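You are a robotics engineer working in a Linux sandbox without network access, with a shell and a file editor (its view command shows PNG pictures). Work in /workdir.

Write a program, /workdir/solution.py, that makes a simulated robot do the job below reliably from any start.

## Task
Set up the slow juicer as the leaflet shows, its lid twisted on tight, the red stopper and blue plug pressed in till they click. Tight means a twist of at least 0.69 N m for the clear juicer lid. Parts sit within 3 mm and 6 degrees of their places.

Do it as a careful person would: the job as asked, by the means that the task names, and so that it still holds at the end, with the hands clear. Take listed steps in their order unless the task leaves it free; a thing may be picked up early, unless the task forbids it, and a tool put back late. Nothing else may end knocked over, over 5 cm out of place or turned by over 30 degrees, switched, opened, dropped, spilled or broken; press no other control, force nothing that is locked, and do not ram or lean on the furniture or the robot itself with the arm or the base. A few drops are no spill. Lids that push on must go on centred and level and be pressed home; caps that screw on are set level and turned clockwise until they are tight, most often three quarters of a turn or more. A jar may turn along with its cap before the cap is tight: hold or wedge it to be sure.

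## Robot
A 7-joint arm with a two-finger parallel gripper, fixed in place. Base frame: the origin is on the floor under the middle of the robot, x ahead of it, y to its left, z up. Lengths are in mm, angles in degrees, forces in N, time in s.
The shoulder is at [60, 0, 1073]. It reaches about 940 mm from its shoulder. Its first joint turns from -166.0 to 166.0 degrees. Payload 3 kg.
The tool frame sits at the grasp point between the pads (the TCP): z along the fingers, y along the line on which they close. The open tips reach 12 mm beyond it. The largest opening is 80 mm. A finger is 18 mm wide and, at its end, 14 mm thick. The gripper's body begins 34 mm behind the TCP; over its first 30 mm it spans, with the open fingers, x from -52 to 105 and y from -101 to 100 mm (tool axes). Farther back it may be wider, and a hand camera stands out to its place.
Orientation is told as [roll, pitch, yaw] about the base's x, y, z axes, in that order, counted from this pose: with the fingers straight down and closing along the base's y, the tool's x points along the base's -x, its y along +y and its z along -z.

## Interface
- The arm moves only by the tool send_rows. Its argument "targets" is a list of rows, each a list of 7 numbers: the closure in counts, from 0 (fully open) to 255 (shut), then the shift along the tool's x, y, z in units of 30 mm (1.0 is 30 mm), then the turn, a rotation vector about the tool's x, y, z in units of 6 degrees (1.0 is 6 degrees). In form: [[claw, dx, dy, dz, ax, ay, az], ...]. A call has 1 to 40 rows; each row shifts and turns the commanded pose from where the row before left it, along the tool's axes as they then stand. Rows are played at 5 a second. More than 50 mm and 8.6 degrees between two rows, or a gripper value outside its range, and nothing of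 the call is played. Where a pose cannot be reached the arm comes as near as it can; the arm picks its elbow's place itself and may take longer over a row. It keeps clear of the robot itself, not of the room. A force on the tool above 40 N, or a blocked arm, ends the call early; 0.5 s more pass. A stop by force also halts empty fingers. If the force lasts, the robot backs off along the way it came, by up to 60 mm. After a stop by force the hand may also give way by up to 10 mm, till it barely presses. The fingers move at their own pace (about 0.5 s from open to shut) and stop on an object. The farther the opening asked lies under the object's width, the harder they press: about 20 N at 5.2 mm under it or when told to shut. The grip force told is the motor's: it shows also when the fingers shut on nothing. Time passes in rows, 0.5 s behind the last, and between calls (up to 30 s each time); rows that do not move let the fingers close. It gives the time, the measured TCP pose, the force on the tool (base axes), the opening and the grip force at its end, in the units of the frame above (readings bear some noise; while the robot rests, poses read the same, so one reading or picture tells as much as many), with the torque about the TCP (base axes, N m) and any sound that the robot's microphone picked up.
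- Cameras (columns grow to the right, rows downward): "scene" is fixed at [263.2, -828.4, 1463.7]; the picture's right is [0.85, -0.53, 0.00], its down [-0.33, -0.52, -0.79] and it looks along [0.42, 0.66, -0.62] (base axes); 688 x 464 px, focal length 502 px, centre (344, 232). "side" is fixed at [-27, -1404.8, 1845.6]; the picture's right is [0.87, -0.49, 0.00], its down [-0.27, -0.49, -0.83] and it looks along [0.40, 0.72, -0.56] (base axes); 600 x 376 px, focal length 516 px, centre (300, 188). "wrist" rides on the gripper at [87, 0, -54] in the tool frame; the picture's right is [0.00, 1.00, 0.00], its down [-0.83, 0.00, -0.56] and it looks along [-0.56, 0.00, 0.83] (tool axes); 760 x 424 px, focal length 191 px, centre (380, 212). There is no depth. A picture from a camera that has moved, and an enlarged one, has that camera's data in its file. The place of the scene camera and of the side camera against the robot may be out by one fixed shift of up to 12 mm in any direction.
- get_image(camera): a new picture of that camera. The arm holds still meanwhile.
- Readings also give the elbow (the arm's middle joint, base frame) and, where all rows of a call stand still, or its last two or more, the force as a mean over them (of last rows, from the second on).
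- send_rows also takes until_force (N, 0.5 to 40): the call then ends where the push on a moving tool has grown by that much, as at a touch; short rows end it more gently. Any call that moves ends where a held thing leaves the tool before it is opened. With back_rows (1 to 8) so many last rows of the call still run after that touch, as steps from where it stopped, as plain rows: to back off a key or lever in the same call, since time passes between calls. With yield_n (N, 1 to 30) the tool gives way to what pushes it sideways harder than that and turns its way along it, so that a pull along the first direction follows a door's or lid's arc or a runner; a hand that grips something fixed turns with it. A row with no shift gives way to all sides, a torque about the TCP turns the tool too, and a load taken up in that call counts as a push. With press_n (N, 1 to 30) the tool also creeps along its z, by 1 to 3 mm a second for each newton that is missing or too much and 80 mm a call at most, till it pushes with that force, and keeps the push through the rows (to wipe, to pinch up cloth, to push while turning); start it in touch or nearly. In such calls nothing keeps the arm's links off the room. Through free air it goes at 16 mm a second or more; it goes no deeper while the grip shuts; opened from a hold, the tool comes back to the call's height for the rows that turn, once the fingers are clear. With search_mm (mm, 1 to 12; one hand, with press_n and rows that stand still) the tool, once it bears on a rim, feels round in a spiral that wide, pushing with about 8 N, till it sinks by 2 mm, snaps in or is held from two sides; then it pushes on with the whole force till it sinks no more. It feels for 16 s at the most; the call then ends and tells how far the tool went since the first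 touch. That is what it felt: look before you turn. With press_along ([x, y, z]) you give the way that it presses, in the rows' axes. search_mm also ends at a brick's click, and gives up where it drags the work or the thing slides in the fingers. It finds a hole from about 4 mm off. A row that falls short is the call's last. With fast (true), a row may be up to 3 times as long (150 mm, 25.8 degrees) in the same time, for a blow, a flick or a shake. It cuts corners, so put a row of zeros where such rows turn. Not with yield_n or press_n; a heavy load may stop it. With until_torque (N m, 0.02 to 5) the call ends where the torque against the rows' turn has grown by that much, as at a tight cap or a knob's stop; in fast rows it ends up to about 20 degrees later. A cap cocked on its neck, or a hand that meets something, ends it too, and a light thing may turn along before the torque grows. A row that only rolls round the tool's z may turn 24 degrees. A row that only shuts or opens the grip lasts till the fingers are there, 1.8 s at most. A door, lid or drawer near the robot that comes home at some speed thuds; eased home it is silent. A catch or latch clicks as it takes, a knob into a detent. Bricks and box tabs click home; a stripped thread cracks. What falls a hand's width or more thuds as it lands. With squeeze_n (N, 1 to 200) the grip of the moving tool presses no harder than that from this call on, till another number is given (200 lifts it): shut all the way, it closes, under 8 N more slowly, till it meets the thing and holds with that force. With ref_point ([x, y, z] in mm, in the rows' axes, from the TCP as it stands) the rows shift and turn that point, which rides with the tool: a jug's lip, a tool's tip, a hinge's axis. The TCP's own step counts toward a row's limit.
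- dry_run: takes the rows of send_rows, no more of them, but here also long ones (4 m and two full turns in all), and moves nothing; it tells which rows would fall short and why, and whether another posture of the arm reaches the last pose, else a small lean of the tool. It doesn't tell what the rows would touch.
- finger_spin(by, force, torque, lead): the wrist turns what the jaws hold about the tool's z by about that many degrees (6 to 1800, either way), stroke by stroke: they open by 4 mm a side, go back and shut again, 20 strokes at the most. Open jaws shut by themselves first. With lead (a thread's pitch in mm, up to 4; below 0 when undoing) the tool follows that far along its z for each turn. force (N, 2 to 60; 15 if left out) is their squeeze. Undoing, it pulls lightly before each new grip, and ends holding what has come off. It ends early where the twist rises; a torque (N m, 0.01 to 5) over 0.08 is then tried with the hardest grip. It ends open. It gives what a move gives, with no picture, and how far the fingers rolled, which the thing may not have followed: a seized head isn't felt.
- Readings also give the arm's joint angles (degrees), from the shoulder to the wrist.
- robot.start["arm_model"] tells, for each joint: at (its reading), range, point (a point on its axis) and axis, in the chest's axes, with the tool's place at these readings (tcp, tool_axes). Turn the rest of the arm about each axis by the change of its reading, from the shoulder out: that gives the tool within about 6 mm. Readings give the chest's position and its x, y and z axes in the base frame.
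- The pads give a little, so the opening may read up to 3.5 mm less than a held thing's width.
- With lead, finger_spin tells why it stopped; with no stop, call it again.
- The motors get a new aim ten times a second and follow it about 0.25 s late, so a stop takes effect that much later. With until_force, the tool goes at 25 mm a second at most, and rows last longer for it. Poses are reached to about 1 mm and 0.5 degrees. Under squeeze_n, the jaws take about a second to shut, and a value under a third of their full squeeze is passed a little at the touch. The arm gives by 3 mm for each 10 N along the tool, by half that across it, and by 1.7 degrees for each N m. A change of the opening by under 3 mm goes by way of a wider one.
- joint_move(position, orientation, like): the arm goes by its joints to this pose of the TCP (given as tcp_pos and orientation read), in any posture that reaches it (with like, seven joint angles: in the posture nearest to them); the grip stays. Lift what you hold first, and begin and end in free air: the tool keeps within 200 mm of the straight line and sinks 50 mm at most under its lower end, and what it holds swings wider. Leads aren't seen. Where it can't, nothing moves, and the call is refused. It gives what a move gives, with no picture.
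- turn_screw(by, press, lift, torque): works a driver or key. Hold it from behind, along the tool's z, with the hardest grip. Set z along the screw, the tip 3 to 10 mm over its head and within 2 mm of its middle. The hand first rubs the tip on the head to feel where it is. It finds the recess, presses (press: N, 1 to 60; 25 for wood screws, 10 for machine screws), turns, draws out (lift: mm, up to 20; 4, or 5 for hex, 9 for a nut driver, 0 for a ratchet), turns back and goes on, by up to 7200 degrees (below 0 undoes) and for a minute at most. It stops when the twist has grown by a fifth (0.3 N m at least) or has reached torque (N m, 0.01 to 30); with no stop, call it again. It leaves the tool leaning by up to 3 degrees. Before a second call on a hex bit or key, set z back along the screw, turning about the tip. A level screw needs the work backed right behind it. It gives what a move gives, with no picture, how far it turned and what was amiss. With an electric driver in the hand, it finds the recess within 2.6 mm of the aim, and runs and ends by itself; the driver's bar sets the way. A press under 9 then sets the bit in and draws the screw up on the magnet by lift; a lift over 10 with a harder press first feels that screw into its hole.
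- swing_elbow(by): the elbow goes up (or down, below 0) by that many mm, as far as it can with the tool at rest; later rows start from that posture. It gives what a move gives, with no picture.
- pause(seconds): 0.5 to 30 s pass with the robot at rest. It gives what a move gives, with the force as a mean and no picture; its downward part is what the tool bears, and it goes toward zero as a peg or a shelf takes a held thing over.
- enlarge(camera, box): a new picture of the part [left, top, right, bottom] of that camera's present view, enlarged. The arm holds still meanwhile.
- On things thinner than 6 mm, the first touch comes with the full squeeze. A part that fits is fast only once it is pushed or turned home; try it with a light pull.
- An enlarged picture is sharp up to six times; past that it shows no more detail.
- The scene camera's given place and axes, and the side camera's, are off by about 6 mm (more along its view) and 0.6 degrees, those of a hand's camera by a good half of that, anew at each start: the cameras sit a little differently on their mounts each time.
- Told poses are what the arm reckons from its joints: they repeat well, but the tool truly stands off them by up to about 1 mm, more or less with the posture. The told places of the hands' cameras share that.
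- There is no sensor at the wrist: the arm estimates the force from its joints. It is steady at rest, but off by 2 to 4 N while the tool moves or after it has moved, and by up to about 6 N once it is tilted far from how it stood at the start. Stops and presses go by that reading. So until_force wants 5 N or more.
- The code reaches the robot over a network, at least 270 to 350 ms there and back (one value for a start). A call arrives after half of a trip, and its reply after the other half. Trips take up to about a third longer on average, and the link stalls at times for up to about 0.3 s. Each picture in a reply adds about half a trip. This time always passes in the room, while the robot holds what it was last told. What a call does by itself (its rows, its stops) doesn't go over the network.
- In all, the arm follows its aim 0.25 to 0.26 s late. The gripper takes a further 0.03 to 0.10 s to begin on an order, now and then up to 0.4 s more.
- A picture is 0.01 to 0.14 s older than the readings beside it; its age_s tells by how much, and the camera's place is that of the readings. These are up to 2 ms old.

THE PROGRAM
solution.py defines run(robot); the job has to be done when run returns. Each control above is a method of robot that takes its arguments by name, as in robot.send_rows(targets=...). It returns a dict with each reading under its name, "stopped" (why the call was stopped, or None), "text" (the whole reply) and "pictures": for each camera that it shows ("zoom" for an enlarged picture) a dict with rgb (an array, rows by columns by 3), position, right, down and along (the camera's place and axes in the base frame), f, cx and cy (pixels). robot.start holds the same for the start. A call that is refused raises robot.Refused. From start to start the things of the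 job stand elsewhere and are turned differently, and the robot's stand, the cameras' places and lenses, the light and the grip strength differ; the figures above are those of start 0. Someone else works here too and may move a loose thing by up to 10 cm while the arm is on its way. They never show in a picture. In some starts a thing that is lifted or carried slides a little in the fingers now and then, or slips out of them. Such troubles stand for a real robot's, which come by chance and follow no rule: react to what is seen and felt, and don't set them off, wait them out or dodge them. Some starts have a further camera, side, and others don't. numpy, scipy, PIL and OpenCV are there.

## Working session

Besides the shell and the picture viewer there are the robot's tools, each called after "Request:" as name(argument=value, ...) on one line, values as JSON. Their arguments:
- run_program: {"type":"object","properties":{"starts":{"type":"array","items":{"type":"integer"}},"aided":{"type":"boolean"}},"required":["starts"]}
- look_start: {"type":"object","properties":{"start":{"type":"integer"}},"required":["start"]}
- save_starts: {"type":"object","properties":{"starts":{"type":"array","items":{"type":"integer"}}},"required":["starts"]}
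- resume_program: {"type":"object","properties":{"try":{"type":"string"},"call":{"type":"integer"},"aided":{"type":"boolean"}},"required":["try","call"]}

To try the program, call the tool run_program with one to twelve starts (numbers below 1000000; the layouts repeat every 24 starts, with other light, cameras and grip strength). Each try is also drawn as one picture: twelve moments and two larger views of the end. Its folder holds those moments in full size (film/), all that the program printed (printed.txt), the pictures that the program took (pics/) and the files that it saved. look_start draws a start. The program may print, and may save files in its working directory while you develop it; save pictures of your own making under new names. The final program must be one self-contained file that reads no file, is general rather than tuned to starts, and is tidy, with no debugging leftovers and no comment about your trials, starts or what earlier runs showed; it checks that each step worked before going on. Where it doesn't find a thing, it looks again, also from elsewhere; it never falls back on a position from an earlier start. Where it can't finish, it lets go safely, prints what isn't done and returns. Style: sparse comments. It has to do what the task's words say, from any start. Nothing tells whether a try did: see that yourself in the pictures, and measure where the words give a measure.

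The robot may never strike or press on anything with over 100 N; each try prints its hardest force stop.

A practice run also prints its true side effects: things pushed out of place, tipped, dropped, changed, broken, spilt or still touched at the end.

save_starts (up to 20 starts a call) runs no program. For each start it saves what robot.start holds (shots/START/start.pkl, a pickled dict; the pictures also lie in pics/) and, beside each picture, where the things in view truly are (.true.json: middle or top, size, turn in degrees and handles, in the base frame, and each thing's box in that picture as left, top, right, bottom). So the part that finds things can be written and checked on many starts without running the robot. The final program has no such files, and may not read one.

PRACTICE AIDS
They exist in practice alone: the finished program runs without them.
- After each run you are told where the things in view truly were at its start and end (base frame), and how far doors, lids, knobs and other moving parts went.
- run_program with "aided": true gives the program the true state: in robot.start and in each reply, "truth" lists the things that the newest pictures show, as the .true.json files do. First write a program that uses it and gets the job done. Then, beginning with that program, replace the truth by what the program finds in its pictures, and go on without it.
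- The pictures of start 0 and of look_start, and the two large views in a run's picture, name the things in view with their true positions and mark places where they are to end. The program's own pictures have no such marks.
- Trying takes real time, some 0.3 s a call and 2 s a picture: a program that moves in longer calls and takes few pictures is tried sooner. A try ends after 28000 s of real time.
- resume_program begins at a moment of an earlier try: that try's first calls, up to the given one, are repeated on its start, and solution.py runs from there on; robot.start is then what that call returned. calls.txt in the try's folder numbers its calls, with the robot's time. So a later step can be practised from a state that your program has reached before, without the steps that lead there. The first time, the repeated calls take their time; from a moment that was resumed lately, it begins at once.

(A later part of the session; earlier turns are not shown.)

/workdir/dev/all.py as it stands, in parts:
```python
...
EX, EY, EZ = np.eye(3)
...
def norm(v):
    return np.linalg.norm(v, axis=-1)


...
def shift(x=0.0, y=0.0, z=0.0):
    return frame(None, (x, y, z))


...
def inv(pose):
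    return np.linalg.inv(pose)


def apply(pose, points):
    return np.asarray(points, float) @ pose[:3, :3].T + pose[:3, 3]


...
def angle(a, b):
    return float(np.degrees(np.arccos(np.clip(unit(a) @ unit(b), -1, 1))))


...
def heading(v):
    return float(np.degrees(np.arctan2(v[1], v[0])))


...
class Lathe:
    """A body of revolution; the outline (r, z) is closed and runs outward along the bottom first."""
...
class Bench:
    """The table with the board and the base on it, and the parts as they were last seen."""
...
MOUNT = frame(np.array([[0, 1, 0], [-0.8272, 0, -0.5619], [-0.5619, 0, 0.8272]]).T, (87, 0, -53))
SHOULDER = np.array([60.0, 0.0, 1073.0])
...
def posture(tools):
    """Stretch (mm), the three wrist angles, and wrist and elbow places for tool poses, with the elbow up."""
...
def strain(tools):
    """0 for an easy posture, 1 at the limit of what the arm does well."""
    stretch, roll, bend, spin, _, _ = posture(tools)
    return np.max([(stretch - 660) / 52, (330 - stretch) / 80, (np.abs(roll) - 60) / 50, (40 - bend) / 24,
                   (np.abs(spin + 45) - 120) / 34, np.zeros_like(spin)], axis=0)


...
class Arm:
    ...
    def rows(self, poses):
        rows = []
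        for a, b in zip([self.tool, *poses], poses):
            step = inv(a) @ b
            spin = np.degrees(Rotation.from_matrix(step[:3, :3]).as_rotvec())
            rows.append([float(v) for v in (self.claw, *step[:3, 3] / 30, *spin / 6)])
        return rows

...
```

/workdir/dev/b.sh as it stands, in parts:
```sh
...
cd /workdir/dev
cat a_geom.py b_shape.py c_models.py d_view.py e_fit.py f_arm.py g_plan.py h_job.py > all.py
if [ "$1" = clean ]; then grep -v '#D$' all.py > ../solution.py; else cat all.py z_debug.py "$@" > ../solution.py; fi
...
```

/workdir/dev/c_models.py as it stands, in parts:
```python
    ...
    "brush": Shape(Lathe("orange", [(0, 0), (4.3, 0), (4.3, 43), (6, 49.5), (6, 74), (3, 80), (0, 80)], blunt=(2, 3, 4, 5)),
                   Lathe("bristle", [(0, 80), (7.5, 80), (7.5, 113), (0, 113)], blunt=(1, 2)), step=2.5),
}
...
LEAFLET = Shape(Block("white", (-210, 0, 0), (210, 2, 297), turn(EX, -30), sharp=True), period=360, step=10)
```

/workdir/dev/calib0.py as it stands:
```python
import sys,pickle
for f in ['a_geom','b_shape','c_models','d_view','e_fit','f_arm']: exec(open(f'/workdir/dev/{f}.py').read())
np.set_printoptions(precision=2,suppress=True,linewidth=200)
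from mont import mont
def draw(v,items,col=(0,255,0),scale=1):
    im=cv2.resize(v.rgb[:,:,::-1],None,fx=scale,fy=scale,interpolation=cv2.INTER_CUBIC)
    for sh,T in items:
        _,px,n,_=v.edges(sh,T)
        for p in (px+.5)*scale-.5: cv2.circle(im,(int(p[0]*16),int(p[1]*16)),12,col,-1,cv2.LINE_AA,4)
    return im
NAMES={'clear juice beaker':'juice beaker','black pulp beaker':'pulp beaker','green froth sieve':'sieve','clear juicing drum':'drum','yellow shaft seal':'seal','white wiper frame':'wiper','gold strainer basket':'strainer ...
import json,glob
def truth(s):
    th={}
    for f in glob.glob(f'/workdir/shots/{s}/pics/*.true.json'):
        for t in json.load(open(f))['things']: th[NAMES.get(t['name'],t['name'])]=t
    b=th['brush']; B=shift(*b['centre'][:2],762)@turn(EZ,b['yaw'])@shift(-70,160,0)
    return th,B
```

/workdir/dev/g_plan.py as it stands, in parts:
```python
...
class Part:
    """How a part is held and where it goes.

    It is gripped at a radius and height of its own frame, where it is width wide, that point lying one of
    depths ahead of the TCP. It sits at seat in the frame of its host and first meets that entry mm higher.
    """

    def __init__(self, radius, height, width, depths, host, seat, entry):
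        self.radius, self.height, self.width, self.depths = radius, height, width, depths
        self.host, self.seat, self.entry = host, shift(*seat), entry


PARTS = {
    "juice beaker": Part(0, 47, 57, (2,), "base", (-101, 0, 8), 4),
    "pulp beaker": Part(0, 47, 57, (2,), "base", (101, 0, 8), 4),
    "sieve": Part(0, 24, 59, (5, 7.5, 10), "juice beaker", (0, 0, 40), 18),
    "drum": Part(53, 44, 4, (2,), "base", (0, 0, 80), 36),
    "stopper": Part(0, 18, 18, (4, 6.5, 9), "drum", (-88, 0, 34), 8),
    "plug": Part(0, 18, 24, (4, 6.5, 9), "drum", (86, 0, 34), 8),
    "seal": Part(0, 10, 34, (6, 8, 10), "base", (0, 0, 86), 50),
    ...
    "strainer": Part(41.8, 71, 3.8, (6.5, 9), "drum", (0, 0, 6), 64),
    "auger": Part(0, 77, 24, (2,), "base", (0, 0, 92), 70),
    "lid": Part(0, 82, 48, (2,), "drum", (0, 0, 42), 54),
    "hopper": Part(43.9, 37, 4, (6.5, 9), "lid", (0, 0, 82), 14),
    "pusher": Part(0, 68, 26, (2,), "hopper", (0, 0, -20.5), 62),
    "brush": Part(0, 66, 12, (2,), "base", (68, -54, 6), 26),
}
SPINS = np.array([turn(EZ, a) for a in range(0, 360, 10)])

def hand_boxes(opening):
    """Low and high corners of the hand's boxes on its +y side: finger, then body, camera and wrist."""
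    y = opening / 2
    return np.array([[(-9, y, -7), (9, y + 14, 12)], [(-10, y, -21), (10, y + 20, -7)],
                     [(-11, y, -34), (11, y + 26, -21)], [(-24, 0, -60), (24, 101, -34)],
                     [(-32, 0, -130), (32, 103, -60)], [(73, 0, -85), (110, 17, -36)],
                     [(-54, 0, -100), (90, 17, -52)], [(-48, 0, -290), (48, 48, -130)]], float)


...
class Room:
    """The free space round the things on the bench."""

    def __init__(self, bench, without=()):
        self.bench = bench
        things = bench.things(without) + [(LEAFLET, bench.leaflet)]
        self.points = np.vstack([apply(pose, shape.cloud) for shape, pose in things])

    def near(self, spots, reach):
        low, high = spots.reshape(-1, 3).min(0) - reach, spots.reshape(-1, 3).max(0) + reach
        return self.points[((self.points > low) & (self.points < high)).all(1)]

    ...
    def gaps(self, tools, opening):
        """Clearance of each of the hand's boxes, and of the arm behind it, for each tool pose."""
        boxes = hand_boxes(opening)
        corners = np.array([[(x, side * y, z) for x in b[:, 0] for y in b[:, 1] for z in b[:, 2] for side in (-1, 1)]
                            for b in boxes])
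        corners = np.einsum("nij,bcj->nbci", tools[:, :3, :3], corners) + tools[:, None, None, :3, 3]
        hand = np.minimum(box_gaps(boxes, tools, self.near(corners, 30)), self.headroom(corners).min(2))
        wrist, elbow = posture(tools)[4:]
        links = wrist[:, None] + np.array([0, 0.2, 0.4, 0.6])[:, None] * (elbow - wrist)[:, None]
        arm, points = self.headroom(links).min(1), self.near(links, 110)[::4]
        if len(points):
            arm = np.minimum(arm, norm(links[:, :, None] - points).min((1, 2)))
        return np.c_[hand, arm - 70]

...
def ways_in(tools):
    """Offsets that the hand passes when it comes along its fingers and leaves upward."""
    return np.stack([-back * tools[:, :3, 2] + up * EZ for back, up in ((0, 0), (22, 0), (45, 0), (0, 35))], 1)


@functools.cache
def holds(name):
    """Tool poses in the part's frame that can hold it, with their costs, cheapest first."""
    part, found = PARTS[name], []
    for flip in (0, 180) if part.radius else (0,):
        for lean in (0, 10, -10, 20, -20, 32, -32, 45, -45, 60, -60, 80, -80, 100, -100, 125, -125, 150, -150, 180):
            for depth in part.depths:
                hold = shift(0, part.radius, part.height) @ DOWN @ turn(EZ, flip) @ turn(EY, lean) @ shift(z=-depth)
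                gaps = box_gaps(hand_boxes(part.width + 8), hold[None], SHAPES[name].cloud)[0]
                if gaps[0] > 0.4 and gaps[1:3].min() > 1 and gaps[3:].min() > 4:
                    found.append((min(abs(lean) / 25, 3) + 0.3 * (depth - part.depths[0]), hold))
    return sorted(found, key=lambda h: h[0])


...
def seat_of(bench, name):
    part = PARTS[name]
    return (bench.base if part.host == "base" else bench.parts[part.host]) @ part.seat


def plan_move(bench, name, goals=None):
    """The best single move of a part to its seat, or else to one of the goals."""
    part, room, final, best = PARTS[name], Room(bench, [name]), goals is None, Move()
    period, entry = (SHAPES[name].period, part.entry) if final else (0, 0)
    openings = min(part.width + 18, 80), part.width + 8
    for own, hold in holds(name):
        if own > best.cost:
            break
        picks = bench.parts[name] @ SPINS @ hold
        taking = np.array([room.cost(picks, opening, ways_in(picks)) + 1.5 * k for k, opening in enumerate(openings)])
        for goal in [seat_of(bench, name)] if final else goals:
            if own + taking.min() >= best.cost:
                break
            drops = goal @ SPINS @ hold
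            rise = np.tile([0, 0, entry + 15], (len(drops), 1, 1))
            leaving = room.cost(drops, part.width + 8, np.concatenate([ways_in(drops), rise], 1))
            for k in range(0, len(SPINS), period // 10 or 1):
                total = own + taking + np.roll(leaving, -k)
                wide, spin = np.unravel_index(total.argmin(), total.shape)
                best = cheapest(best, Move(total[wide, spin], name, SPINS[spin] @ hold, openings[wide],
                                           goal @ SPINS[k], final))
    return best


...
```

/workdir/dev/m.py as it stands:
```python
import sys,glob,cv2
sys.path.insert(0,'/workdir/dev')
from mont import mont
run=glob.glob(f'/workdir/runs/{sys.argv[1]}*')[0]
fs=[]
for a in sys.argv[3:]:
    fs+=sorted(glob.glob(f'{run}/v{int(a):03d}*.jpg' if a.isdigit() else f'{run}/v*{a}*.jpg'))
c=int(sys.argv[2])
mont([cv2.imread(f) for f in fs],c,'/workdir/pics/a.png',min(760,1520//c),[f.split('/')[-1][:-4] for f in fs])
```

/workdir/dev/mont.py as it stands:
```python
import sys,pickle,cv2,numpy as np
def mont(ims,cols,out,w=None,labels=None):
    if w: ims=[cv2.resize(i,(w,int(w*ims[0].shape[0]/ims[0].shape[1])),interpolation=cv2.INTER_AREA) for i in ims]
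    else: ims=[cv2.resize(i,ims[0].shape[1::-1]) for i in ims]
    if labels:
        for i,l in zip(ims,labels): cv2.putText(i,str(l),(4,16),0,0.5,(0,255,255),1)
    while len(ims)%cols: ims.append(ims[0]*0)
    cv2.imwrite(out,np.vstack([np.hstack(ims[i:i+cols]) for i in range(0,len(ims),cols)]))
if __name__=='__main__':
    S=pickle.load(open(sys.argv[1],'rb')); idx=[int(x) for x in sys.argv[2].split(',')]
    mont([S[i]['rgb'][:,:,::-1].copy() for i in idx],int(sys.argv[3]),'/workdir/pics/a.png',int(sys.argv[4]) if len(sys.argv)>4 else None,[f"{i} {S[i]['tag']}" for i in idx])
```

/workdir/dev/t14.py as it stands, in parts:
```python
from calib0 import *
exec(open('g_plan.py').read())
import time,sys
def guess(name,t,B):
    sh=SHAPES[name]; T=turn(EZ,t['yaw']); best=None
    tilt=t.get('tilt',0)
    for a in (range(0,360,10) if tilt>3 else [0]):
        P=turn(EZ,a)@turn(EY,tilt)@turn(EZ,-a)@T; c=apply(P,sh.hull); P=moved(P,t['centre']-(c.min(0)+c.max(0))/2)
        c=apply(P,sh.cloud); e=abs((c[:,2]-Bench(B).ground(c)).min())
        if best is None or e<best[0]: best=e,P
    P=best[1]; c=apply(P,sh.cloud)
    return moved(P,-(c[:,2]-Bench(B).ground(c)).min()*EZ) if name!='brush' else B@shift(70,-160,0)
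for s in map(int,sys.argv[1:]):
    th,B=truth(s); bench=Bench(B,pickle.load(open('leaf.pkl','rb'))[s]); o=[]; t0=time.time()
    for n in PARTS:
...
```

```bash
cd /workdir; cat runs/014*/log.txt
```

```text
d=[ 0.   0.5 23.7] tilt=0.3 yaw=-89.6 tip z 9.48 drum -45.0 [542.0, 374.0, 870.0] t0 plug 0.0 [604.0, 313.0, 912.0] t0
[ 0.8 -0.   1. ] d=[-0.4 -0.3  9.3] tilt=0.2 yaw=-89.6 None drum -45.0 [542.0, 374.0, 870.0] t0 plug 0.0 [604.0, 313.0, 897.0] t0
[ 1.1 -0.4  1.8] d=[-0.3  0.1  8.4] tilt=0.3 yaw=-89.6 None drum -45.0 [542.0, 374.0, 870.0] t0 plug 0.0 [604.0, 313.0, 896.0] t0
[ 0.8 -0.6  2.2] d=[-0.2 -0.   7.8] tilt=0.3 yaw=-89.6 None drum -45.0 [542.0, 374.0, 870.0] t0 plug 0.0 [604.0, 313.0, 895.0] t0
[ 0.5 -1.1  3.3] d=[0.  0.2 7. ] tilt=0.3 yaw=-89.6 None drum -45.0 [542.0, 374.0, 870.0] t0 plug 0.0 [604.0, 312.0, 895.0] t0
[ 0.7 -1.1  4.2] d=[0.1 0.1 6.3] tilt=0.3 yaw=-89.6 None drum -45.0 [542.0, 374.0, 871.0] t1 plug 0.0 [604.0, 312.0, 894.0] t0
[ 1.3 -0.8  5. ] d=[-0.   0.   6.2] tilt=0.4 yaw=-89.6 None drum -45.0 [542.0, 374.0, 870.0] t0 plug 0.0 [604.0, 312.0, 894.0] t0
[ 3.4 -2.4  6.1] d=[-0.6  0.3  5.8] tilt=0.4 yaw=-89.7 None drum -45.0 [542.0, 374.0, 870.0] t0 plug 0.0 [604.0, 313.0, 893.0] t0
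[ 3.8 -0.4  6.8] d=[-0.9 -0.2  5.1] tilt=0.5 yaw=-89.8 None drum -45.0 [542.0, 375.0, 870.0] t0 plug 0.0 [603.0, 313.0, 893.0] t1
[ 4.3 -2.5  7.9] d=[-0.9 -0.1  4.8] tilt=0.4 yaw=-89.7 None drum -45.0 [542.0, 375.0, 870.0] t0 plug 0.0 [603.0, 313.0, 892.0] t0
[ 5.9 -2.   9.7] d=[-1.   0.   4.2] tilt=0.5 yaw=-90.0 None drum -45.0 [542.0, 375.0, 870.0] t0 plug 0.0 [603.0, 313.0, 892.0] t1
[ 7.7 -1.5  9.7] d=[-1.   0.1  4. ] tilt=0.6 yaw=-90.0 None drum -45.0 [542.0, 375.0, 870.0] t0 plug 0.0 [603.0, 313.0, 892.0] t1
[10.3 -1.9  8.5] d=[-1.   0.4  1.7] tilt=0.6 yaw=-90.0 None drum -45.0 [542.0, 375.0, 870.0] t0 plug 0.0 [603.0, 313.0, 889.0] t1
[11.2 -1.4  8.9] d=[-1.3  0.4  1. ] tilt=0.7 yaw=-90.1 snap drum -45.0 [542.0, 375.0, 870.0] t0 plug 0.0 [603.0, 313.0, 889.0] t1
drum -45.0 [542.0, 375.0, 870.0] t0 plug 0.0 [603.0, 313.0, 889.0] t1
drum -45.0 [542.0, 375.0, 870.0] t0 plug 0.0 [603.0, 313.0, 889.0] t1
```

```bash
cd /workdir; ls runs/007_start4/*brush*; python3 dev/m.py 007 2 brush; grep -n "brush" runs/007_start4/log.txt | cut -c1-200
```

```text
runs/007_start4/v063_brush.jpg
runs/007_start4/v064_brush.jpg
runs/007_start4/v065_brush_hover.jpg
runs/007_start4/v066_brush.jpg
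23:locate brush [0.04, 0.35] d=[  70.3 -160.8    0.1] tilt=0.4 yaw=0.0
435:MOVE brush True 7.12 60.0 30 t 647.5
438:  refit brush [0.] [0.] d=[-5.   2.1  2.8] tilt=3.7 yaw=0.0
439:  view v063_brush # 62
442:  refit brush [0. 0.] [0. 0.] d=[-0.7 -0.2  0. ] tilt=0.9 yaw=-0.0
443:  view v064_brush # 63
453:  view v065_brush_hover # 64
462:  refit brush [0.] [0.] d=[ 3.8 -1.3  0.1] tilt=0.7 yaw=0.0
463:  view v066_brush # 65
464:  seated brush d=[ 0.3 -1.2  3.8] tilt=1.5 yaw=-0.1
```

View /workdir/pics/a.png

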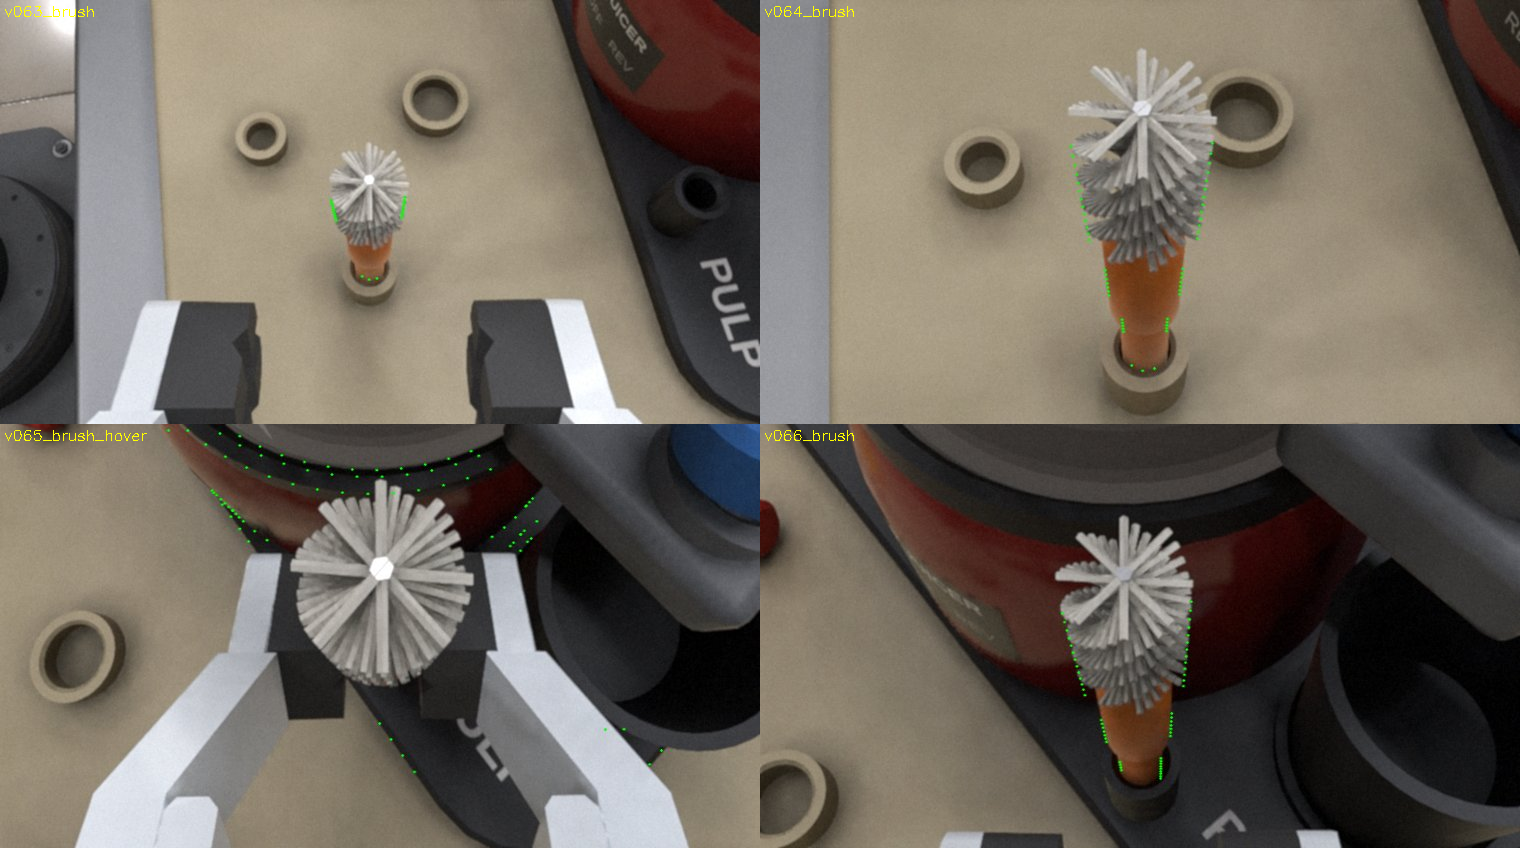

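```bash
cd /workdir
grep -v "^    \. \|  view \|travel err" runs/007_start4/log.txt | sed 's/  */ /g' | awk '{printf "%s%s", (/^MOVE|^locate|^base|^leaf/?"\n":" |"), $0}' | sed 's/ yaw=[-0-9.]*//g; s/tilt=/t/g; s/d=//g' | cut -c1-520; grep -o "^    \. 4[0-9][0-9]\.[0-9] .*stopped.*" runs/007_start4/log.txt | head -2 | cut -c1-300
```

```text
base [542.2 373.5 762. ] -44.76 mount [ 88.7 0.9 -53.5] [0.6 0.6 0.6 0.6]
leaflet 0.68 [163.2 202.9 -12. ] t0.0
locate brush [0.04, 0.35] [ 70.3 -160.8 0.1] t0.4
locate hopper [0.42, 0.42] [413.7 20.8 0.4] t0.6
locate sieve [0.74] [ 207.9 -221.2 0.7] t0.3
locate strainer [0.54] [-230.5 -119.7 1.3] t0.4
locate auger [0.45] [ 127.1 -130.1 0.5] t0.9
locate seal [0.58] [ -90.3 -118.5 0.4] t1.0
locate plug [0.58] [ 124.3 -227.2 0.7] t1.2
locate stopper [0.57] [-159.7 -194.6 0.3] t1.2
locate wiper [0.62] [-408.2 -174.2 1. ] t0.1
locate lid [0.35, 0.15] [227.5 29. 0.3] t0.2
locate drum [0.41, 0.36] [-382.4 62.9 0. ] t0.3
locate pulp beaker [0.55] [ 479.3 -147.3 -12.2] t0.4
locate pusher [0.52, 0.52] [ 338.5 -112.2 0. ] t0.3
locate juice beaker [0.39, 0.39] [-222.9 -234.8 -2.3] t24.2
MOVE juice beaker True 2.28 32.0 75 t 34.5 | refit juice beaker [0.6] [1.] [-0.8 1.3 0.5] t0.3 | refit juice beaker [0.6 0.6] [1. 1.] [ 0.4 -0.4 -0.4] t0.2 | grasp err [-0.3 0.2 -0.7] t0.1 | in hand 0.63 [1.] tool [-0.1 0.6 -0.9] [ 0.1 -0.8 0.8] t0.4 | host 0.09 [0.2] [0.3 0.2 0. ] t0.0 | above err [ 0.1 0.3 10.9] t0.2 | down [-0.4 -0. 0.6] t0.1 | refit juice beaker [0.6] [1.] [-0.5 -0.2 -0.1] t1.1 | seated juice beaker [-0.9 0.1 0.5] t1.2
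MOVE pulp beaker True 0.7 0.0 75 t 89.8 | refit pulp beaker [0.8] [1.] [-1.3 -0. -0.5] t0.5 | refit pulp beaker [0.8 0.8] [1. 1.] [0.2 0.3 0.8] t0.1 | grasp err [ 0. -0.9 0.2] t0.2 | in hand 0.56 [1.] tool [ 0.2 -0.1 -0.7] [ 0.2 -0. 0.7] t0.2 | host 0.31 [0.2] [-1.6 0.2 0. ] t0.0 | above err [-0. -1. 9.3] t0.2 | down [ 0.7 -1.1 0.5] t0.1 | refit pulp beaker [0.7] [1.] [ 1. -0.4 0.1] t0.4 | seated pulp beaker [ 0.3 -0.8 0.7] t0.3
MOVE sieve True 1.19 10.0 77 t 116.2 | refit sieve [0.9] [1.] [-0.5 0.3 -0.6] t0.8 | refit sieve [0.9 0.9] [1. 1.] [ 0.2 -0.2 0.4] t0.3 | grasp err [0.7 0.2 0.5] t0.1 | in hand 0.79 [1.] tool [0.1 0.3 0.1] [ 0.1 -0.3 -0.1] t0.3 | host 0.45 [0.5] [-0.4 -0. 0. ] t0.0 | above err [ 0.2 0.2 23.5] t0.3 | down [0.2 0.1 2.3] t0.2 | searched [ 1.3 -0.7 0.2] t0.2 | refit sieve [0.9] [1.] [-1.7 1.2 -0.1] t0.4 | seated sieve [-0.9 0.5 0.2] t0.3
MOVE drum True 0.0 0.0 22 t 159.3 | refit drum [0.6] [1.] [-0.6 -0. 0.7] t0.6 | refit drum [0.6 0.6] [1. 1.] [0.2 0.1 0.2] t0.1 | grasp err [-0.4 0.3 -0.4] t0.2 | in hand 0.42 [0.9] tool [-0.4 -0.3 0.6] [-0.3 0.4 -0.6] t0.5 | host 0.2 [0.6] [-0.1 -0.5 -0. ] t0.0 | above err [ 0.6 -0. 42.9] t0.0 | down [-0.2 0.4 0.5] t0.1 | refit drum [0.5] [1.] [ 0.3 -0.5 0.2] t0.2 | seated drum [-0. -0.5 0.7] t0.2
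MOVE stopper True 2.94 32.0 36 t 188.4 | refit stopper [0.8] [1.] [0.3 1.1 0.1] t1.2 | refit stopper [0.8 0.9] [1. 1.] [-0.1 0.2 -0.2] t0.3 | grasp err [-0.9 0.2 0.5] t0.1 | in hand 0.68 [1.] tool [ 0.3 0.1 -0.7] [0.1 0.1 0.8] t0.8 | host 0.1 [0.] [-0.6 0.2 0. ] t0.0 | above err [-0.1 0.7 13.9] t0.4 | down [ 0.4 -0.2 1.8] t0.3 | searched [ 11.3 0.5 -35.3] t0.8 | refit stopper [0.] [0.] [ 0. 0. -0.] t0.0 | seated stopper [ 11.9 0.2 -35.3] t0.8
MOVE plug True 2.32 10.0 42 t 227.0 | refit plug [0.9] [1.] [-0.1 0.7 -1.3] t1.6 | refit plug [0.9 0.8] [1. 1.] [-0.3 -0.1 0.6] t0.1 | grasp err [ 0.5 -0.5 0.7] t0.3 | in hand 0.69 [1.] tool [ 0.2 -0.1 -0.1] [ 0.1 -0.2 0.1] t0.4 | host 0.2 [0.1] [0.4 0.5 0. ] t0.0 | above err [ 0.6 -0.3 14.1] t0.4 | down [0. 1.6 2.3] t0.5 | searched [ -1.5 17.6 -33. ] t8.4 | refit plug [0.1] [0.4] [ 1.9 0.3 -3.1] t12.6 | seated plug [ -0.3 17.9 -36.2] t18.5
MOVE seal True 6.17 0.0 52 t 260.6 | refit seal [0.8] [1.] [ 0.3 0.7 -1.4] t1.4 | refit seal [0.8 0.9] [1. 1.] [-0.2 -0.1 1.1] t0.6 | grasp err [ 0.8 -0.4 0.9] t0.1 | in hand 0.68 [1.] tool [0.1 0. 0.1] [-0.1 -0.1 -0.1] t0.5 | host 0.31 [0.6] [0.2 0.4 0. ] t0.0 | above err [-0.6 -0.1 55.9] t0.2 | down [ 0.1 -0.2 0.2] t0.2 | refit seal [0.8] [0.7] [-0.1 -0.5 0.2] t0.6 | seated seal [ 0.1 -0.2 0.4] t0.4
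MOVE wiper True 1.21 0.0 23.3 t 292.9 | refit wiper [0.7] [1.] [ 0.2 0.9 -0.8] t0.1 | refit wiper [0.6 0.7] [1. 0.9] [-0. -0. 0.3] t0.1 | grasp err [ 0.3 -0. -0.1] t0.1 | in hand 0.6 [0.8] tool [ 1.2 -0.4 -0.4] [0.3 1.2 0.4] t0.3 | host 0.29 [0.7] [ 0.3 0.1 -0. ] t0.0 | above err [-0.1 0.1 56.2] t0.0 | down [0. 0.3 0.6] t0.0 | refit wiper [0.6] [0.9] [-0. 0.4 0.2] t0.1 | seated wiper [0.3 0.8 0.7] t0.1
MOVE strainer True 1.33 0.0 21.8 t 324.6 | refit strainer [0.7] [1.] [ 0.7 1.4 -1.7] t0.5 | refit strainer [0.7 0.8] [1. 1.] [-0.5 0.3 0.5] t0.3 | grasp err [-0.3 -0.6 -0.1] t0.2 | in hand 0.6 [0.9] tool [-0.2 0.3 0. ] [ 0.1 0.3 -0. ] t0.2 | host 0.32 [0.5] [-0.3 -0.3 -0. ] t0.0 | above err [ 0.1 0. 69.8] t0.1 | down [0.5 0.7 0.1] t0.1 | refit strainer [0.7] [1.] [-0.1 -0.7 0. ] t0.2 | seated strainer [0.1 0.2 0.1] t0.1
MOVE auger True 0.77 10.0 42 t 358.1 | refit auger [0.6] [1.] [ 2.1 1. -0.9] t1.4 | refit auger [0.6 0.5] [1. 1.] [ 0.3 -0.2 0.4] t0.1 | grasp err [-0.1 0.8 0.5] t0.1 | in hand 0.46 [1.] tool [-0.3 0.1 -0.3] [-0.3 -0. 0.4] t0.3 | host 0.21 [0.1] [-0. 0.3 -0. ] t0.0 | above err [ 0.1 -0.7 76. ] t0.2 | down [ 0.5 -0.1 6.3] t0.1 | searched [-0.6 1.4 6.8] t0.5 | refit auger [0.6] [0.7] [ 1.4 -1.9 0.1] t0.4 | seated auger [ 1. -0.2 6.9] t0.1
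MOVE lid True 0.0 0.0 66 t 405.1 | refit lid [0.4] [1.] [ 0.7 -1.6 0.3] t0.2 | refit lid [0.4 0.4] [1. 1.] [0.1 0.2 0.1] t0.0 | grasp err [0.2 0.1 1.3] t0.1 | in hand 0.32 [1.] tool [-0.9 0.3 -0.2] [-0.4 0.8 0.2] t0.4 | host 0.24 [0.2] [-0.3 -0.3 0. ] t0.0 | above err [ 0.3 0.3 58.8] t0.3 | down [-0.2 0.2 6.4] t0.2 | searched [ 0.4 -1.3 6.3] t0.3 | refit lid [0.4] [0.8] [-0.2 0.1 -0.7] t0.4 | seated lid [-0. -1.5 5.7] t0.1 | refit lid [0.5] [0.8] [-0.1 -0.4 3.9] t0.1
MOVE hopper True 0.09 0.0 22 t 557.4 | refit hopper [0.7] [1.] [0.3 0.1 0.4] t0.6 | refit hopper [0.7 0.7] [1. 1.] [-0.2 0.3 0.2] t0.1 | grasp err [0.4 0.1 1.6] t0.3 | in hand 0.58 [0.9] tool [0.3 0.2 0.6] [ 0.4 -0.1 -0.6] t0.1 | host 0.21 [0.4] [0.2 0.1 0. ] t0.0 | above err [ 0.1 -0. 19.5] t0.1 | down [-0.3 -0.4 3.9] t0.1 | searched [1.6 2. 3.9] t1.9 | refit hopper [0.7] [0.9] [-0.4 -1.4 0.7] t1.8 | seated hopper [1.1 0.6 4.6] t0.1
MOVE pusher True 0.04 0.0 44 t 600.2 | refit pusher [0.6] [1.] [-0.2 -0.5 -0.6] t0.1 | refit pusher [0.6 0.7] [1. 1.] [0.1 0.1 1. ] t0.1 | grasp err [-0.4 -0.8 0.2] t0.1 | in hand 0.47 [1.] tool [-0.5 0.2 -0.2] [-0.1 -0.5 0.2] t0.4 | host 0.31 [0.6] [ 0.3 -0.3 0. ] t0.0 | above err [ 0.6 0.9 67.5] t0.1 | down [-0.1 0.6 4.5] t0.5 | searched [-2. 0.7 4.8] t0.0 | refit pusher [0.8] [0.8] [0.7 0.6 0.4] t0.1 | seated pusher [-1.1 0.9 5.3] t0.1
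MOVE brush True 7.12 60.0 30 t 647.5 | refit brush [0.] [0.] [-5. 2.1 2.8] t3.7 | refit brush [0. 0.] [0. 0.] [-0.7 -0.2 0. ] t0.9 | grasp err [-0.1 -0.4 -0.2] t0.2 | in hand 0.0 [0.] tool [0. 0. 0.] [0. 0. 0.] t0.0 | host 0.29 [0.1] [-0.1 0.2 0. ] t0.1 | above err [ 0.6 -0.3 32.7] t0.1 | down [ 0.6 -0.3 29.5] t0.1 | searched [-3.3 0.2 3.6] t1.3 | refit brush [0.] [0.] [ 3.8 -1.3 0.1] t0.7 | seated brush [ 0.3 -1.2 3.8] t1.5
    . 430.4 p [541.4, 373.0, 972.9] F [-0.8, 0.0, 1.7] T [-0.15, -0.11, 0.14] w 47.1 26.8 | stopped in row 29: the force on the tool changed by as much as was asked; the commanded pose now lies on the row's line, as far along as the tool got
    . 474.0 p [543.0, 374.0, 963.2] F [-1.2, 0.8, 1.3] T [-0.23, -0.08, -0.05] w 72.5 0.1 | mean force: [-1.13, 0.62, 1.32] / fingers rolled: 67.0 / strokes: 3 / stopped: the twist at the wrist rose to the torque asked for
```

```bash
cd /workdir/dev; python3 - <<'E'
import re
p=open('g_plan.py').read()
p=p.replace('''    depths ahead of the TCP. It sits at seat in the frame of its host and first meets that entry mm higher.
    """

    def __init__(self, radius, height, width, depths, host, seat, entry):
        self.radius, self.height, self.width, self.depths = radius, height, width, depths
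        self.host, self.seat, self.entry = host, shift(*seat), entry
''','''    depths ahead of the TCP. It sits at seat in the frame of its host and first meets that entry mm higher.
    A part that clicks in must have the fingertips above the height floor.
    """

    def __init__(self, radius, height, width, depths, host, seat, entry, floor=None):
        self.radius, self.height, self.width, self.depths = radius, height, width, depths
        self.host, self.seat, self.entry, self.floor = host, shift(*seat), entry, floor
''')
p=p.replace('(4, 6.5, 9), "drum", (-88, 0, 34), 8)','(5, 7, 9.5), "drum", (-88, 0, 34), 8, floor=10.5)')
p=p.replace('(4, 6.5, 9), "drum", (86, 0, 34), 8)','(5, 7, 9.5), "drum", (86, 0, 34), 8, floor=10.5)')
p=p.replace('(0, 0, 92), 70)','(0, 0, 98), 64)').replace('"drum", (0, 0, 42), 54)','"drum", (0, 0, 48.3), 48)')
p=p.replace('(0, 0, -20.5), 62)','(0, 0, -20), 62)')
p=p.replace('Part(0, 66, 12, (2,), "base", (68, -54, 6), 26)','Part(0, 66, 12, (2, 6, 9), "base", (68, -54, 8), 24)')
p=p.replace('''def hand_boxes(opening):
    """Low and high corners of the hand's boxes on its +y side: finger, then body, camera and wrist."""
    y = opening / 2
    return np.array([[(-9, y, -7), (9, y + 14, 12)], [(-10, y, -21), (10, y + 20, -7)],
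                     [(-11, y, -34), (11, y + 26, -21)],''','''def hand_boxes(opening, shut=80):
    """Corners of the hand's boxes on its +y side: the finger on its way to shut, then body, camera and wrist."""
    y, inner = opening / 2, min(opening, shut) / 2
    return np.array([[(-9, inner, -7), (9, y + 14, 12)], [(-10, inner, -21), (10, y + 20, -7)],
                     [(-11, inner, -34), (11, y + 26, -21)],''')
p=p.replace('''        self.bench = bench
        things = bench.things(without) + [(LEAFLET, bench.leaflet)]''','''        self.bench, self.shut = bench, PARTS[name].width if name else 80
        things = bench.things([name]) + [(LEAFLET, bench.leaflet)]''')
p=p.replace('''    """The free space round the things on the bench."""

    def __init__(self, bench, without=()):''','''    """The free space round the things on the bench, for a hand that works on the named part."""

    def __init__(self, bench, name=None):''')
p=p.replace('boxes = hand_boxes(opening)\n        corners','boxes = hand_boxes(opening, self.shut)\n        corners')
p=p.replace('Room(bench, [name])','Room(bench, name)')
p=p.replace('''                if gaps[0] > 0.4 and gaps[1:3].min() > 1 and gaps[3:].min() > 4:
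                    found.append((min(abs(lean) / 25, 3) + 0.3 * (depth - part.depths[0]), hold))
''','''                if gaps[0] > 0.4 and gaps[1:3].min() > 1 and gaps[3:].min() > 4 and tips_clear(part, hold):
                    end_on = name == "brush" and angle(apply(hold, MOUNT[:3, 3]) - part.height * EZ, EZ) < 30
                    found.append((min(abs(lean) / 25, 3) + 0.3 * (depth - part.depths[0]) + 4 * end_on, hold))
''')
p=p.replace('''@functools.cache
def holds''','''def tips_clear(part, hold):
    return part.floor is None or apply(hold, [(-9, 0, 12), (9, 0, 12)])[:, 2].min() > part.floor


@functools.cache
def holds''')
open('g_plan.py','w').write(p)
c=open('c_models.py').read()
c=c.replace('Lathe("bristle", [(0, 80), (7.5, 80), (7.5, 113), (0, 113)], blunt=(1, 2))','Lathe("grey", [(0, 80), (7, 80), (7, 113), (0, 113)], blunt=(1, 2))')
open('c_models.py','w').write(c)
E
python3 - <<'E'
import os; os.chdir('/workdir/dev')
from calib0 import *
exec(open('g_plan.py').read())
for n in ('stopper','brush'):
    print(n,[(round(c,1),round(angle(h[:3,2],-EZ)*np.sign(h[0,2]+1e-9)),round(h[2,3],1)) for c,h in holds(n)])
E
(timeout 550 python3 t14.py 0 1 2 3 4 5 6 7 8 9 > o1.txt & timeout 550 python3 t14.py 10 11 12 13 14 15 16 17 18 19 > o2.txt; wait); cat o1.txt o2.txt
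```

```text
stopper [(0.0, 0, np.float64(23.0)), (0.6, 0, np.float64(25.0)), (1.0, -10, np.float64(24.9)), (1.0, 10, np.float64(24.9)), (1.3, 0, np.float64(27.5)), (1.8, -10, np.float64(27.4)), (1.8, 10, np.float64(27.4)), (2.1, -20, np.float64(26.9)), (2.1, 20, np.float64(26.9)), (2.6, -32, np.float64(26.1)), (2.6, 32, np.float64(26.1)), (3.0, -125, np.float64(15.1)), (3.0, 125, np.float64(15.1)), (3.0, -150, np.float64(13.7)), (3.0, 150, np.float64(13.7)), (3.0, 180, np.float64(13.0)), (3.6, -125, np.float64(14.0)), (3.6, 125, np.float64(14.0)), (3.6, -150, np.float64(11.9)), (3.6, 150, np.float64(11.9)), (3.6, 180, np.float64(11.0)), (4.3, -125, np.float64(12.6)), (4.3, 125, np.float64(12.6)), (4.3, -150, np.float64(9.8)), (4.3, 150, np.float64(9.8)), (4.3, 180, np.float64(8.5))]
brush [(2.4, 60, np.float64(67.0)), (3.0, 45, np.float64(70.2)), (3.0, 80, np.float64(66.3)), (3.0, -100, np.float64(65.7)), (3.0, 100, np.float64(65.7)), (3.0, -125, np.float64(64.9)), (3.0, 125, np.float64(64.9)), (3.6, 60, np.float64(69.0)), (3.9, 45, np.float64(72.4)), (4.2, 80, np.float64(67.0)), (4.2, -100, np.float64(65.0)), (4.2, 100, np.float64(65.0)), (4.2, -125, np.float64(62.6)), (4.2, 125, np.float64(62.6)), (4.5, 60, np.float64(70.5)), (5.1, 80, np.float64(67.6)), (5.1, -100, np.float64(64.4)), (5.1, 100, np.float64(64.4)), (5.1, -125, np.float64(60.8)), (5.1, 125, np.float64(60.8)), (6.4, -60, np.float64(67.0)), (7.0, -45, np.float64(70.2)), (7.0, -80, np.float64(66.3)), (7.6, -60, np.float64(69.0)), (7.9, -45, np.float64(72.4)), (8.2, -80, np.float64(67.0)), (8.5, -60, np.float64(70.5)), (9.1, -80, np.float64(67.6))]
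0 seal:8.0/0 brush:5.8/45 20
1 plug:6.6/20 seal:6.3/0 brush:9.3/45 16
2 *seal:12.7/32 seal:5.3/0 brush:5.7/45 12
3 *auger:11.7/0 *strain:15.4/0 *seal:12.4/32 brush:5.7/45 37
4 seal:6.6/0 brush:5.9/45 14
5 *seal:10.6/10 brush:5.7/45 16
6 sieve:13.0/32 *auger:10.5/10 brush:5.7/45 23
7 *seal:10.5/10 brush:5.6/45 19
8 *plug:7.0/32 *stoppe:4.9/20 seal:10.1/0 brush:5.7/45 23
9 *seal:12.2/20 pusher:NONE brush:5.6/45 13
10 *seal:11.9/32 brush:5.9/45 17
11 stopper:NONE *seal:14.1/32 brush:5.9/45 18
12 drum:NONE plug:6.0/20 *seal:13.9/45 brush:5.9/45 16
13 *seal:12.5/32 brush:5.6/45 13
14 *seal:11.9/20 brush:5.7/45 15
15 seal:7.1/0 pusher:NONE brush:5.8/45 20
16 seal:5.6/0 brush:7.0/45 11
17 stopper:NONE *seal:12.4/32 brush:5.8/45 22
18 plug:NONE seal:6.4/0 hopper:NONE pusher:8.0/60 brush:5.7/45 9
19 seal:NONE brush:7.9/45 15
```

```bash
cd /workdir/dev; cat > t19.py <<'E'
from calib0 import *
exec(open('g_plan.py').read())
src=open('t14.py').read(); exec(src[src.index('def guess'):src.index('for s in map')])
np.set_printoptions(precision=1)
for a in sys.argv[1:]:
    s,name=a.split(':'); s=int(s)
    th,B=truth(s); bench=Bench(B,pickle.load(open('leaf.pkl','rb'))[s]); loose=list(PARTS)
    for n in PARTS:
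        if n in th: bench.parts[n]=guess(n,th[n],B)
    for n in PARTS:
        if n==name: break
        bench.parts[n]=seat_of(bench,n); loose.remove(n)
    P=bench.parts[name]; q=inv(B)@P
    print('==',a,th[name]['centre'],'tilt',th[name]['tilt'],'B',q[:3,3],'axis',q[:3,2],'reach',norm((P[:3,3]-SHOULDER)[:2]).round(),'leaf',(inv(B)@bench.leaflet)[:2,3],round(heading((inv(B)@bench.leaflet)[:3,0])))
    print('  near',[(n,((inv(B)@(p-P))[:2,3]).round().tolist()) for n,p in bench.parts.items() if n!=name and norm((p-P)[:2,3])<150 and n in loose])
    room=Room(bench,name); rows=[]
    for own,hold in holds(name):
        picks=P@SPINS@hold; offs=ways_in(picks); path=np.repeat(picks[:,None],4,1); path[...,:3,3]+=offs
        ef=strain(path).max(1); g=room.gaps(path.reshape(-1,4,4),PARTS[name].width+8).reshape(36,4,-1).min(1)
        viol=np.maximum(np.array([0.6, 1, 1, 1.5, 3, 3, 3, 5, 5])-g,0).sum(1)+20*np.maximum(ef-1,0)+100*(picks[:,2,2]>-0.25)
        k=viol.argmin(); rows.append((viol[k],own,angle(hold[:3,2],-EZ),angle(picks[k,:3,2],-EZ),ef[k],g[k],strain(path)[k],posture(picks[k])[:4]))
    for r in sorted(rows,key=lambda r:r[0])[:2]: print('  viol %.1f own %.1f hold %.0f lean %.0f effort %.2f'%r[:5],r[5],r[6],np.array(r[7]))
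E
python3 t19.py 9:pusher 11:stopper 12:drum 15:pusher 17:stopper 18:plug 18:hopper 19:seal
```

```text
== 9:pusher [957.0, -8.0, 789.0] tilt 0 B [462.5  23.1 -12. ] axis [0. 0. 1.] reach 897.0 leaf [173.6 188.1] 5
  near []
  viol 0.9 own 2.4 hold 60 lean 60 effort 1.05 [ 43.2  51.8  58.   53.2  59.3 138.2  36.2  80.4  97.9] [1.  0.8 0.8 0.9] [714.4  83.5  20.8  84.4]
  viol 1.5 own 1.8 hold 45 lean 45 effort 1.07 [ 42.6  55.3  64.5  64.5  77.2   5.1  30.5 115.4 101.6] [1.1 0.8 0.8 1. ] [715.8  43.6  25.8 -58.8]
== 11:stopper [606.0, -94.0, 774.0] tilt 0 B [ 24. -92.   0.] axis [0. 0. 1.] reach 554.0 leaf [228.3 229.9] -8
  near [('seal', [-31.0, -141.0]), ('brush', [46.0, -68.0])]
  viol 4.1 own 0.6 hold 0 lean 0 effort 0.61 [  8.5  16.7  18.4   6.8   1.9   5.5   0.   19.  162. ] [0.6 0.5 0.4 0.4] [472.7  -0.   25.4 -22.8]
  viol 4.1 own 1.3 hold 0 lean 0 effort 0.60 [  9.9  16.8  18.6   7.    1.9   5.5   0.   21.5 164.5] [0.6 0.5 0.4 0.4] [472.3  -0.   25.7 -22.8]
== 12:drum [438.0, 792.0, 788.0] tilt 12 B [-320.2  116.2   -1.1] axis [0.  0.2 1. ] reach 873.0 leaf [188.2 168.4] -3
  near []
  viol 1.9 own 1.3 hold 32 lean 20 effort 1.10 [ 30.2  47.6  60.3  65.9  61.5 103.5  75.  128.4 146.1] [1.1 0.9 0.8 1. ] [ 717.   -13.9   49.7 -143.9]
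  viol 1.9 own 1.3 hold 32 lean 20 effort 1.10 [ 30.2  47.6  60.3  65.9  61.5  40.7  62.6 128.4 146.1] [1.1 0.9 0.8 1. ] [717.  -13.9  49.7  36.1]
== 15:pusher [820.0, -38.0, 775.0] tilt 82 B [ 453.6 -156.     7.5] axis [1.  0.3 0.1] reach 729.0 leaf [180.2 204.5] -1
  near []
  viol 0.0 own 3.0 hold 80 lean 9 effort 0.79 [ 14.   31.8  44.6  48.   73.1  60.2  69.4  99.  152. ] [0.8 0.7 0.7 0.7] [ 701.    10.6   57.6 -162.8]
  viol 0.0 own 3.0 hold 80 lean 9 effort 0.79 [ 14.   31.8  44.6  48.   73.1  54.2  70.6  99.  152. ] [0.8 0.7 0.7 0.7] [701.   10.6  57.6  17.2]
== 17:stopper [548.0, 284.0, 774.0] tilt 0 B [  66.5 -109.8    0. ] axis [0. 0. 1.] reach 565.0 leaf [165.5 143.7] -6
  near [('auger', [69.0, -40.0]), ('brush', [4.0, -50.0])]
  viol 3.0 own 0.0 hold 0 lean 0 effort 0.57 [ 11.   22.2  18.1   6.9   5.6  15.8   0.   22.7 160. ] [0.6 0.5 0.4 0.4] [483.5  -0.   26.3 -22.8]
  viol 3.0 own 0.6 hold 0 lean 0 effort 0.56 [ 13.   22.2  18.3   8.5   5.7  15.8   0.   24.2 162. ] [0.6 0.5 0.4 0.4] [483.1   0.   26.5 -22.8]
== 18:plug [643.0, 606.0, 762.0] tilt 90 B [-80.2 136.4  -0. ] axis [-1.  -0.1  0. ] reach 842.0 leaf [180.1 224.9] 5
  near []
  viol 41.3 own 2.6 hold 32 lean 58 effort 2.33 [-5.  -1.   5.4 -0.8  6.1 82.4 -1.8 31.5 18.6] [2.3 2.3 2.3 2.2] [780.5 -58.   82.9 -63.4]
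  viol 44.5 own 4.3 hold 125 lean 37 effort 1.67 [ -3.2   0.1   9.5   0.    0.   61.1  15.4   9.7 -17. ] [1.7 1.6 1.5 1.6] [746.7  39.5  69.4  60.2]
== 18:hopper [913.0, 136.0, 781.0] tilt 24 B [414.6  -7.1   2.6] axis [0.4 0.  0.9] reach 854.0 leaf [180.1 224.9] 5
  near []
  viol 2.0 own 2.0 hold 32 lean 13 effort 1.10 [ 24.7  39.2  51.7  51.2  60.8  88.1  77.1 141.1 150.7] [1.1 1.  0.8 1. ] [ 717.3    5.1   54.2 -157.3]
  viol 2.0 own 2.0 hold 32 lean 13 effort 1.10 [ 24.7  39.2  51.7  51.2  60.8  52.2  71.1 141.1 150.7] [1.1 1.  0.8 1. ] [717.3   5.1  54.2  22.7]
== 19:seal [208.0, 300.0, 763.0] tilt 32 B [  64.8 -235.3   -3.6] axis [ 0.  -0.5  0.8] reach 338.0 leaf [259.8 208.7] 7
  near [('brush', [5.0, 75.0])]
  viol 0.0 own 1.3 hold 32 lean 15 effort 0.97 [ 1.9 12.7 25.2 29.2 24.1 57.2 35.2 43.  94. ] [1.  0.9 0.8 0.8] [300.1 -63.4  16.6  48.5]
  viol 0.0 own 1.3 hold 32 lean 15 effort 0.97 [ 1.9 12.7 25.2 29.2 24.1 28.4 33.8 43.  94. ] [1.  0.9 0.8 0.8] [ 300.1  -63.4   16.6 -131.5]
```

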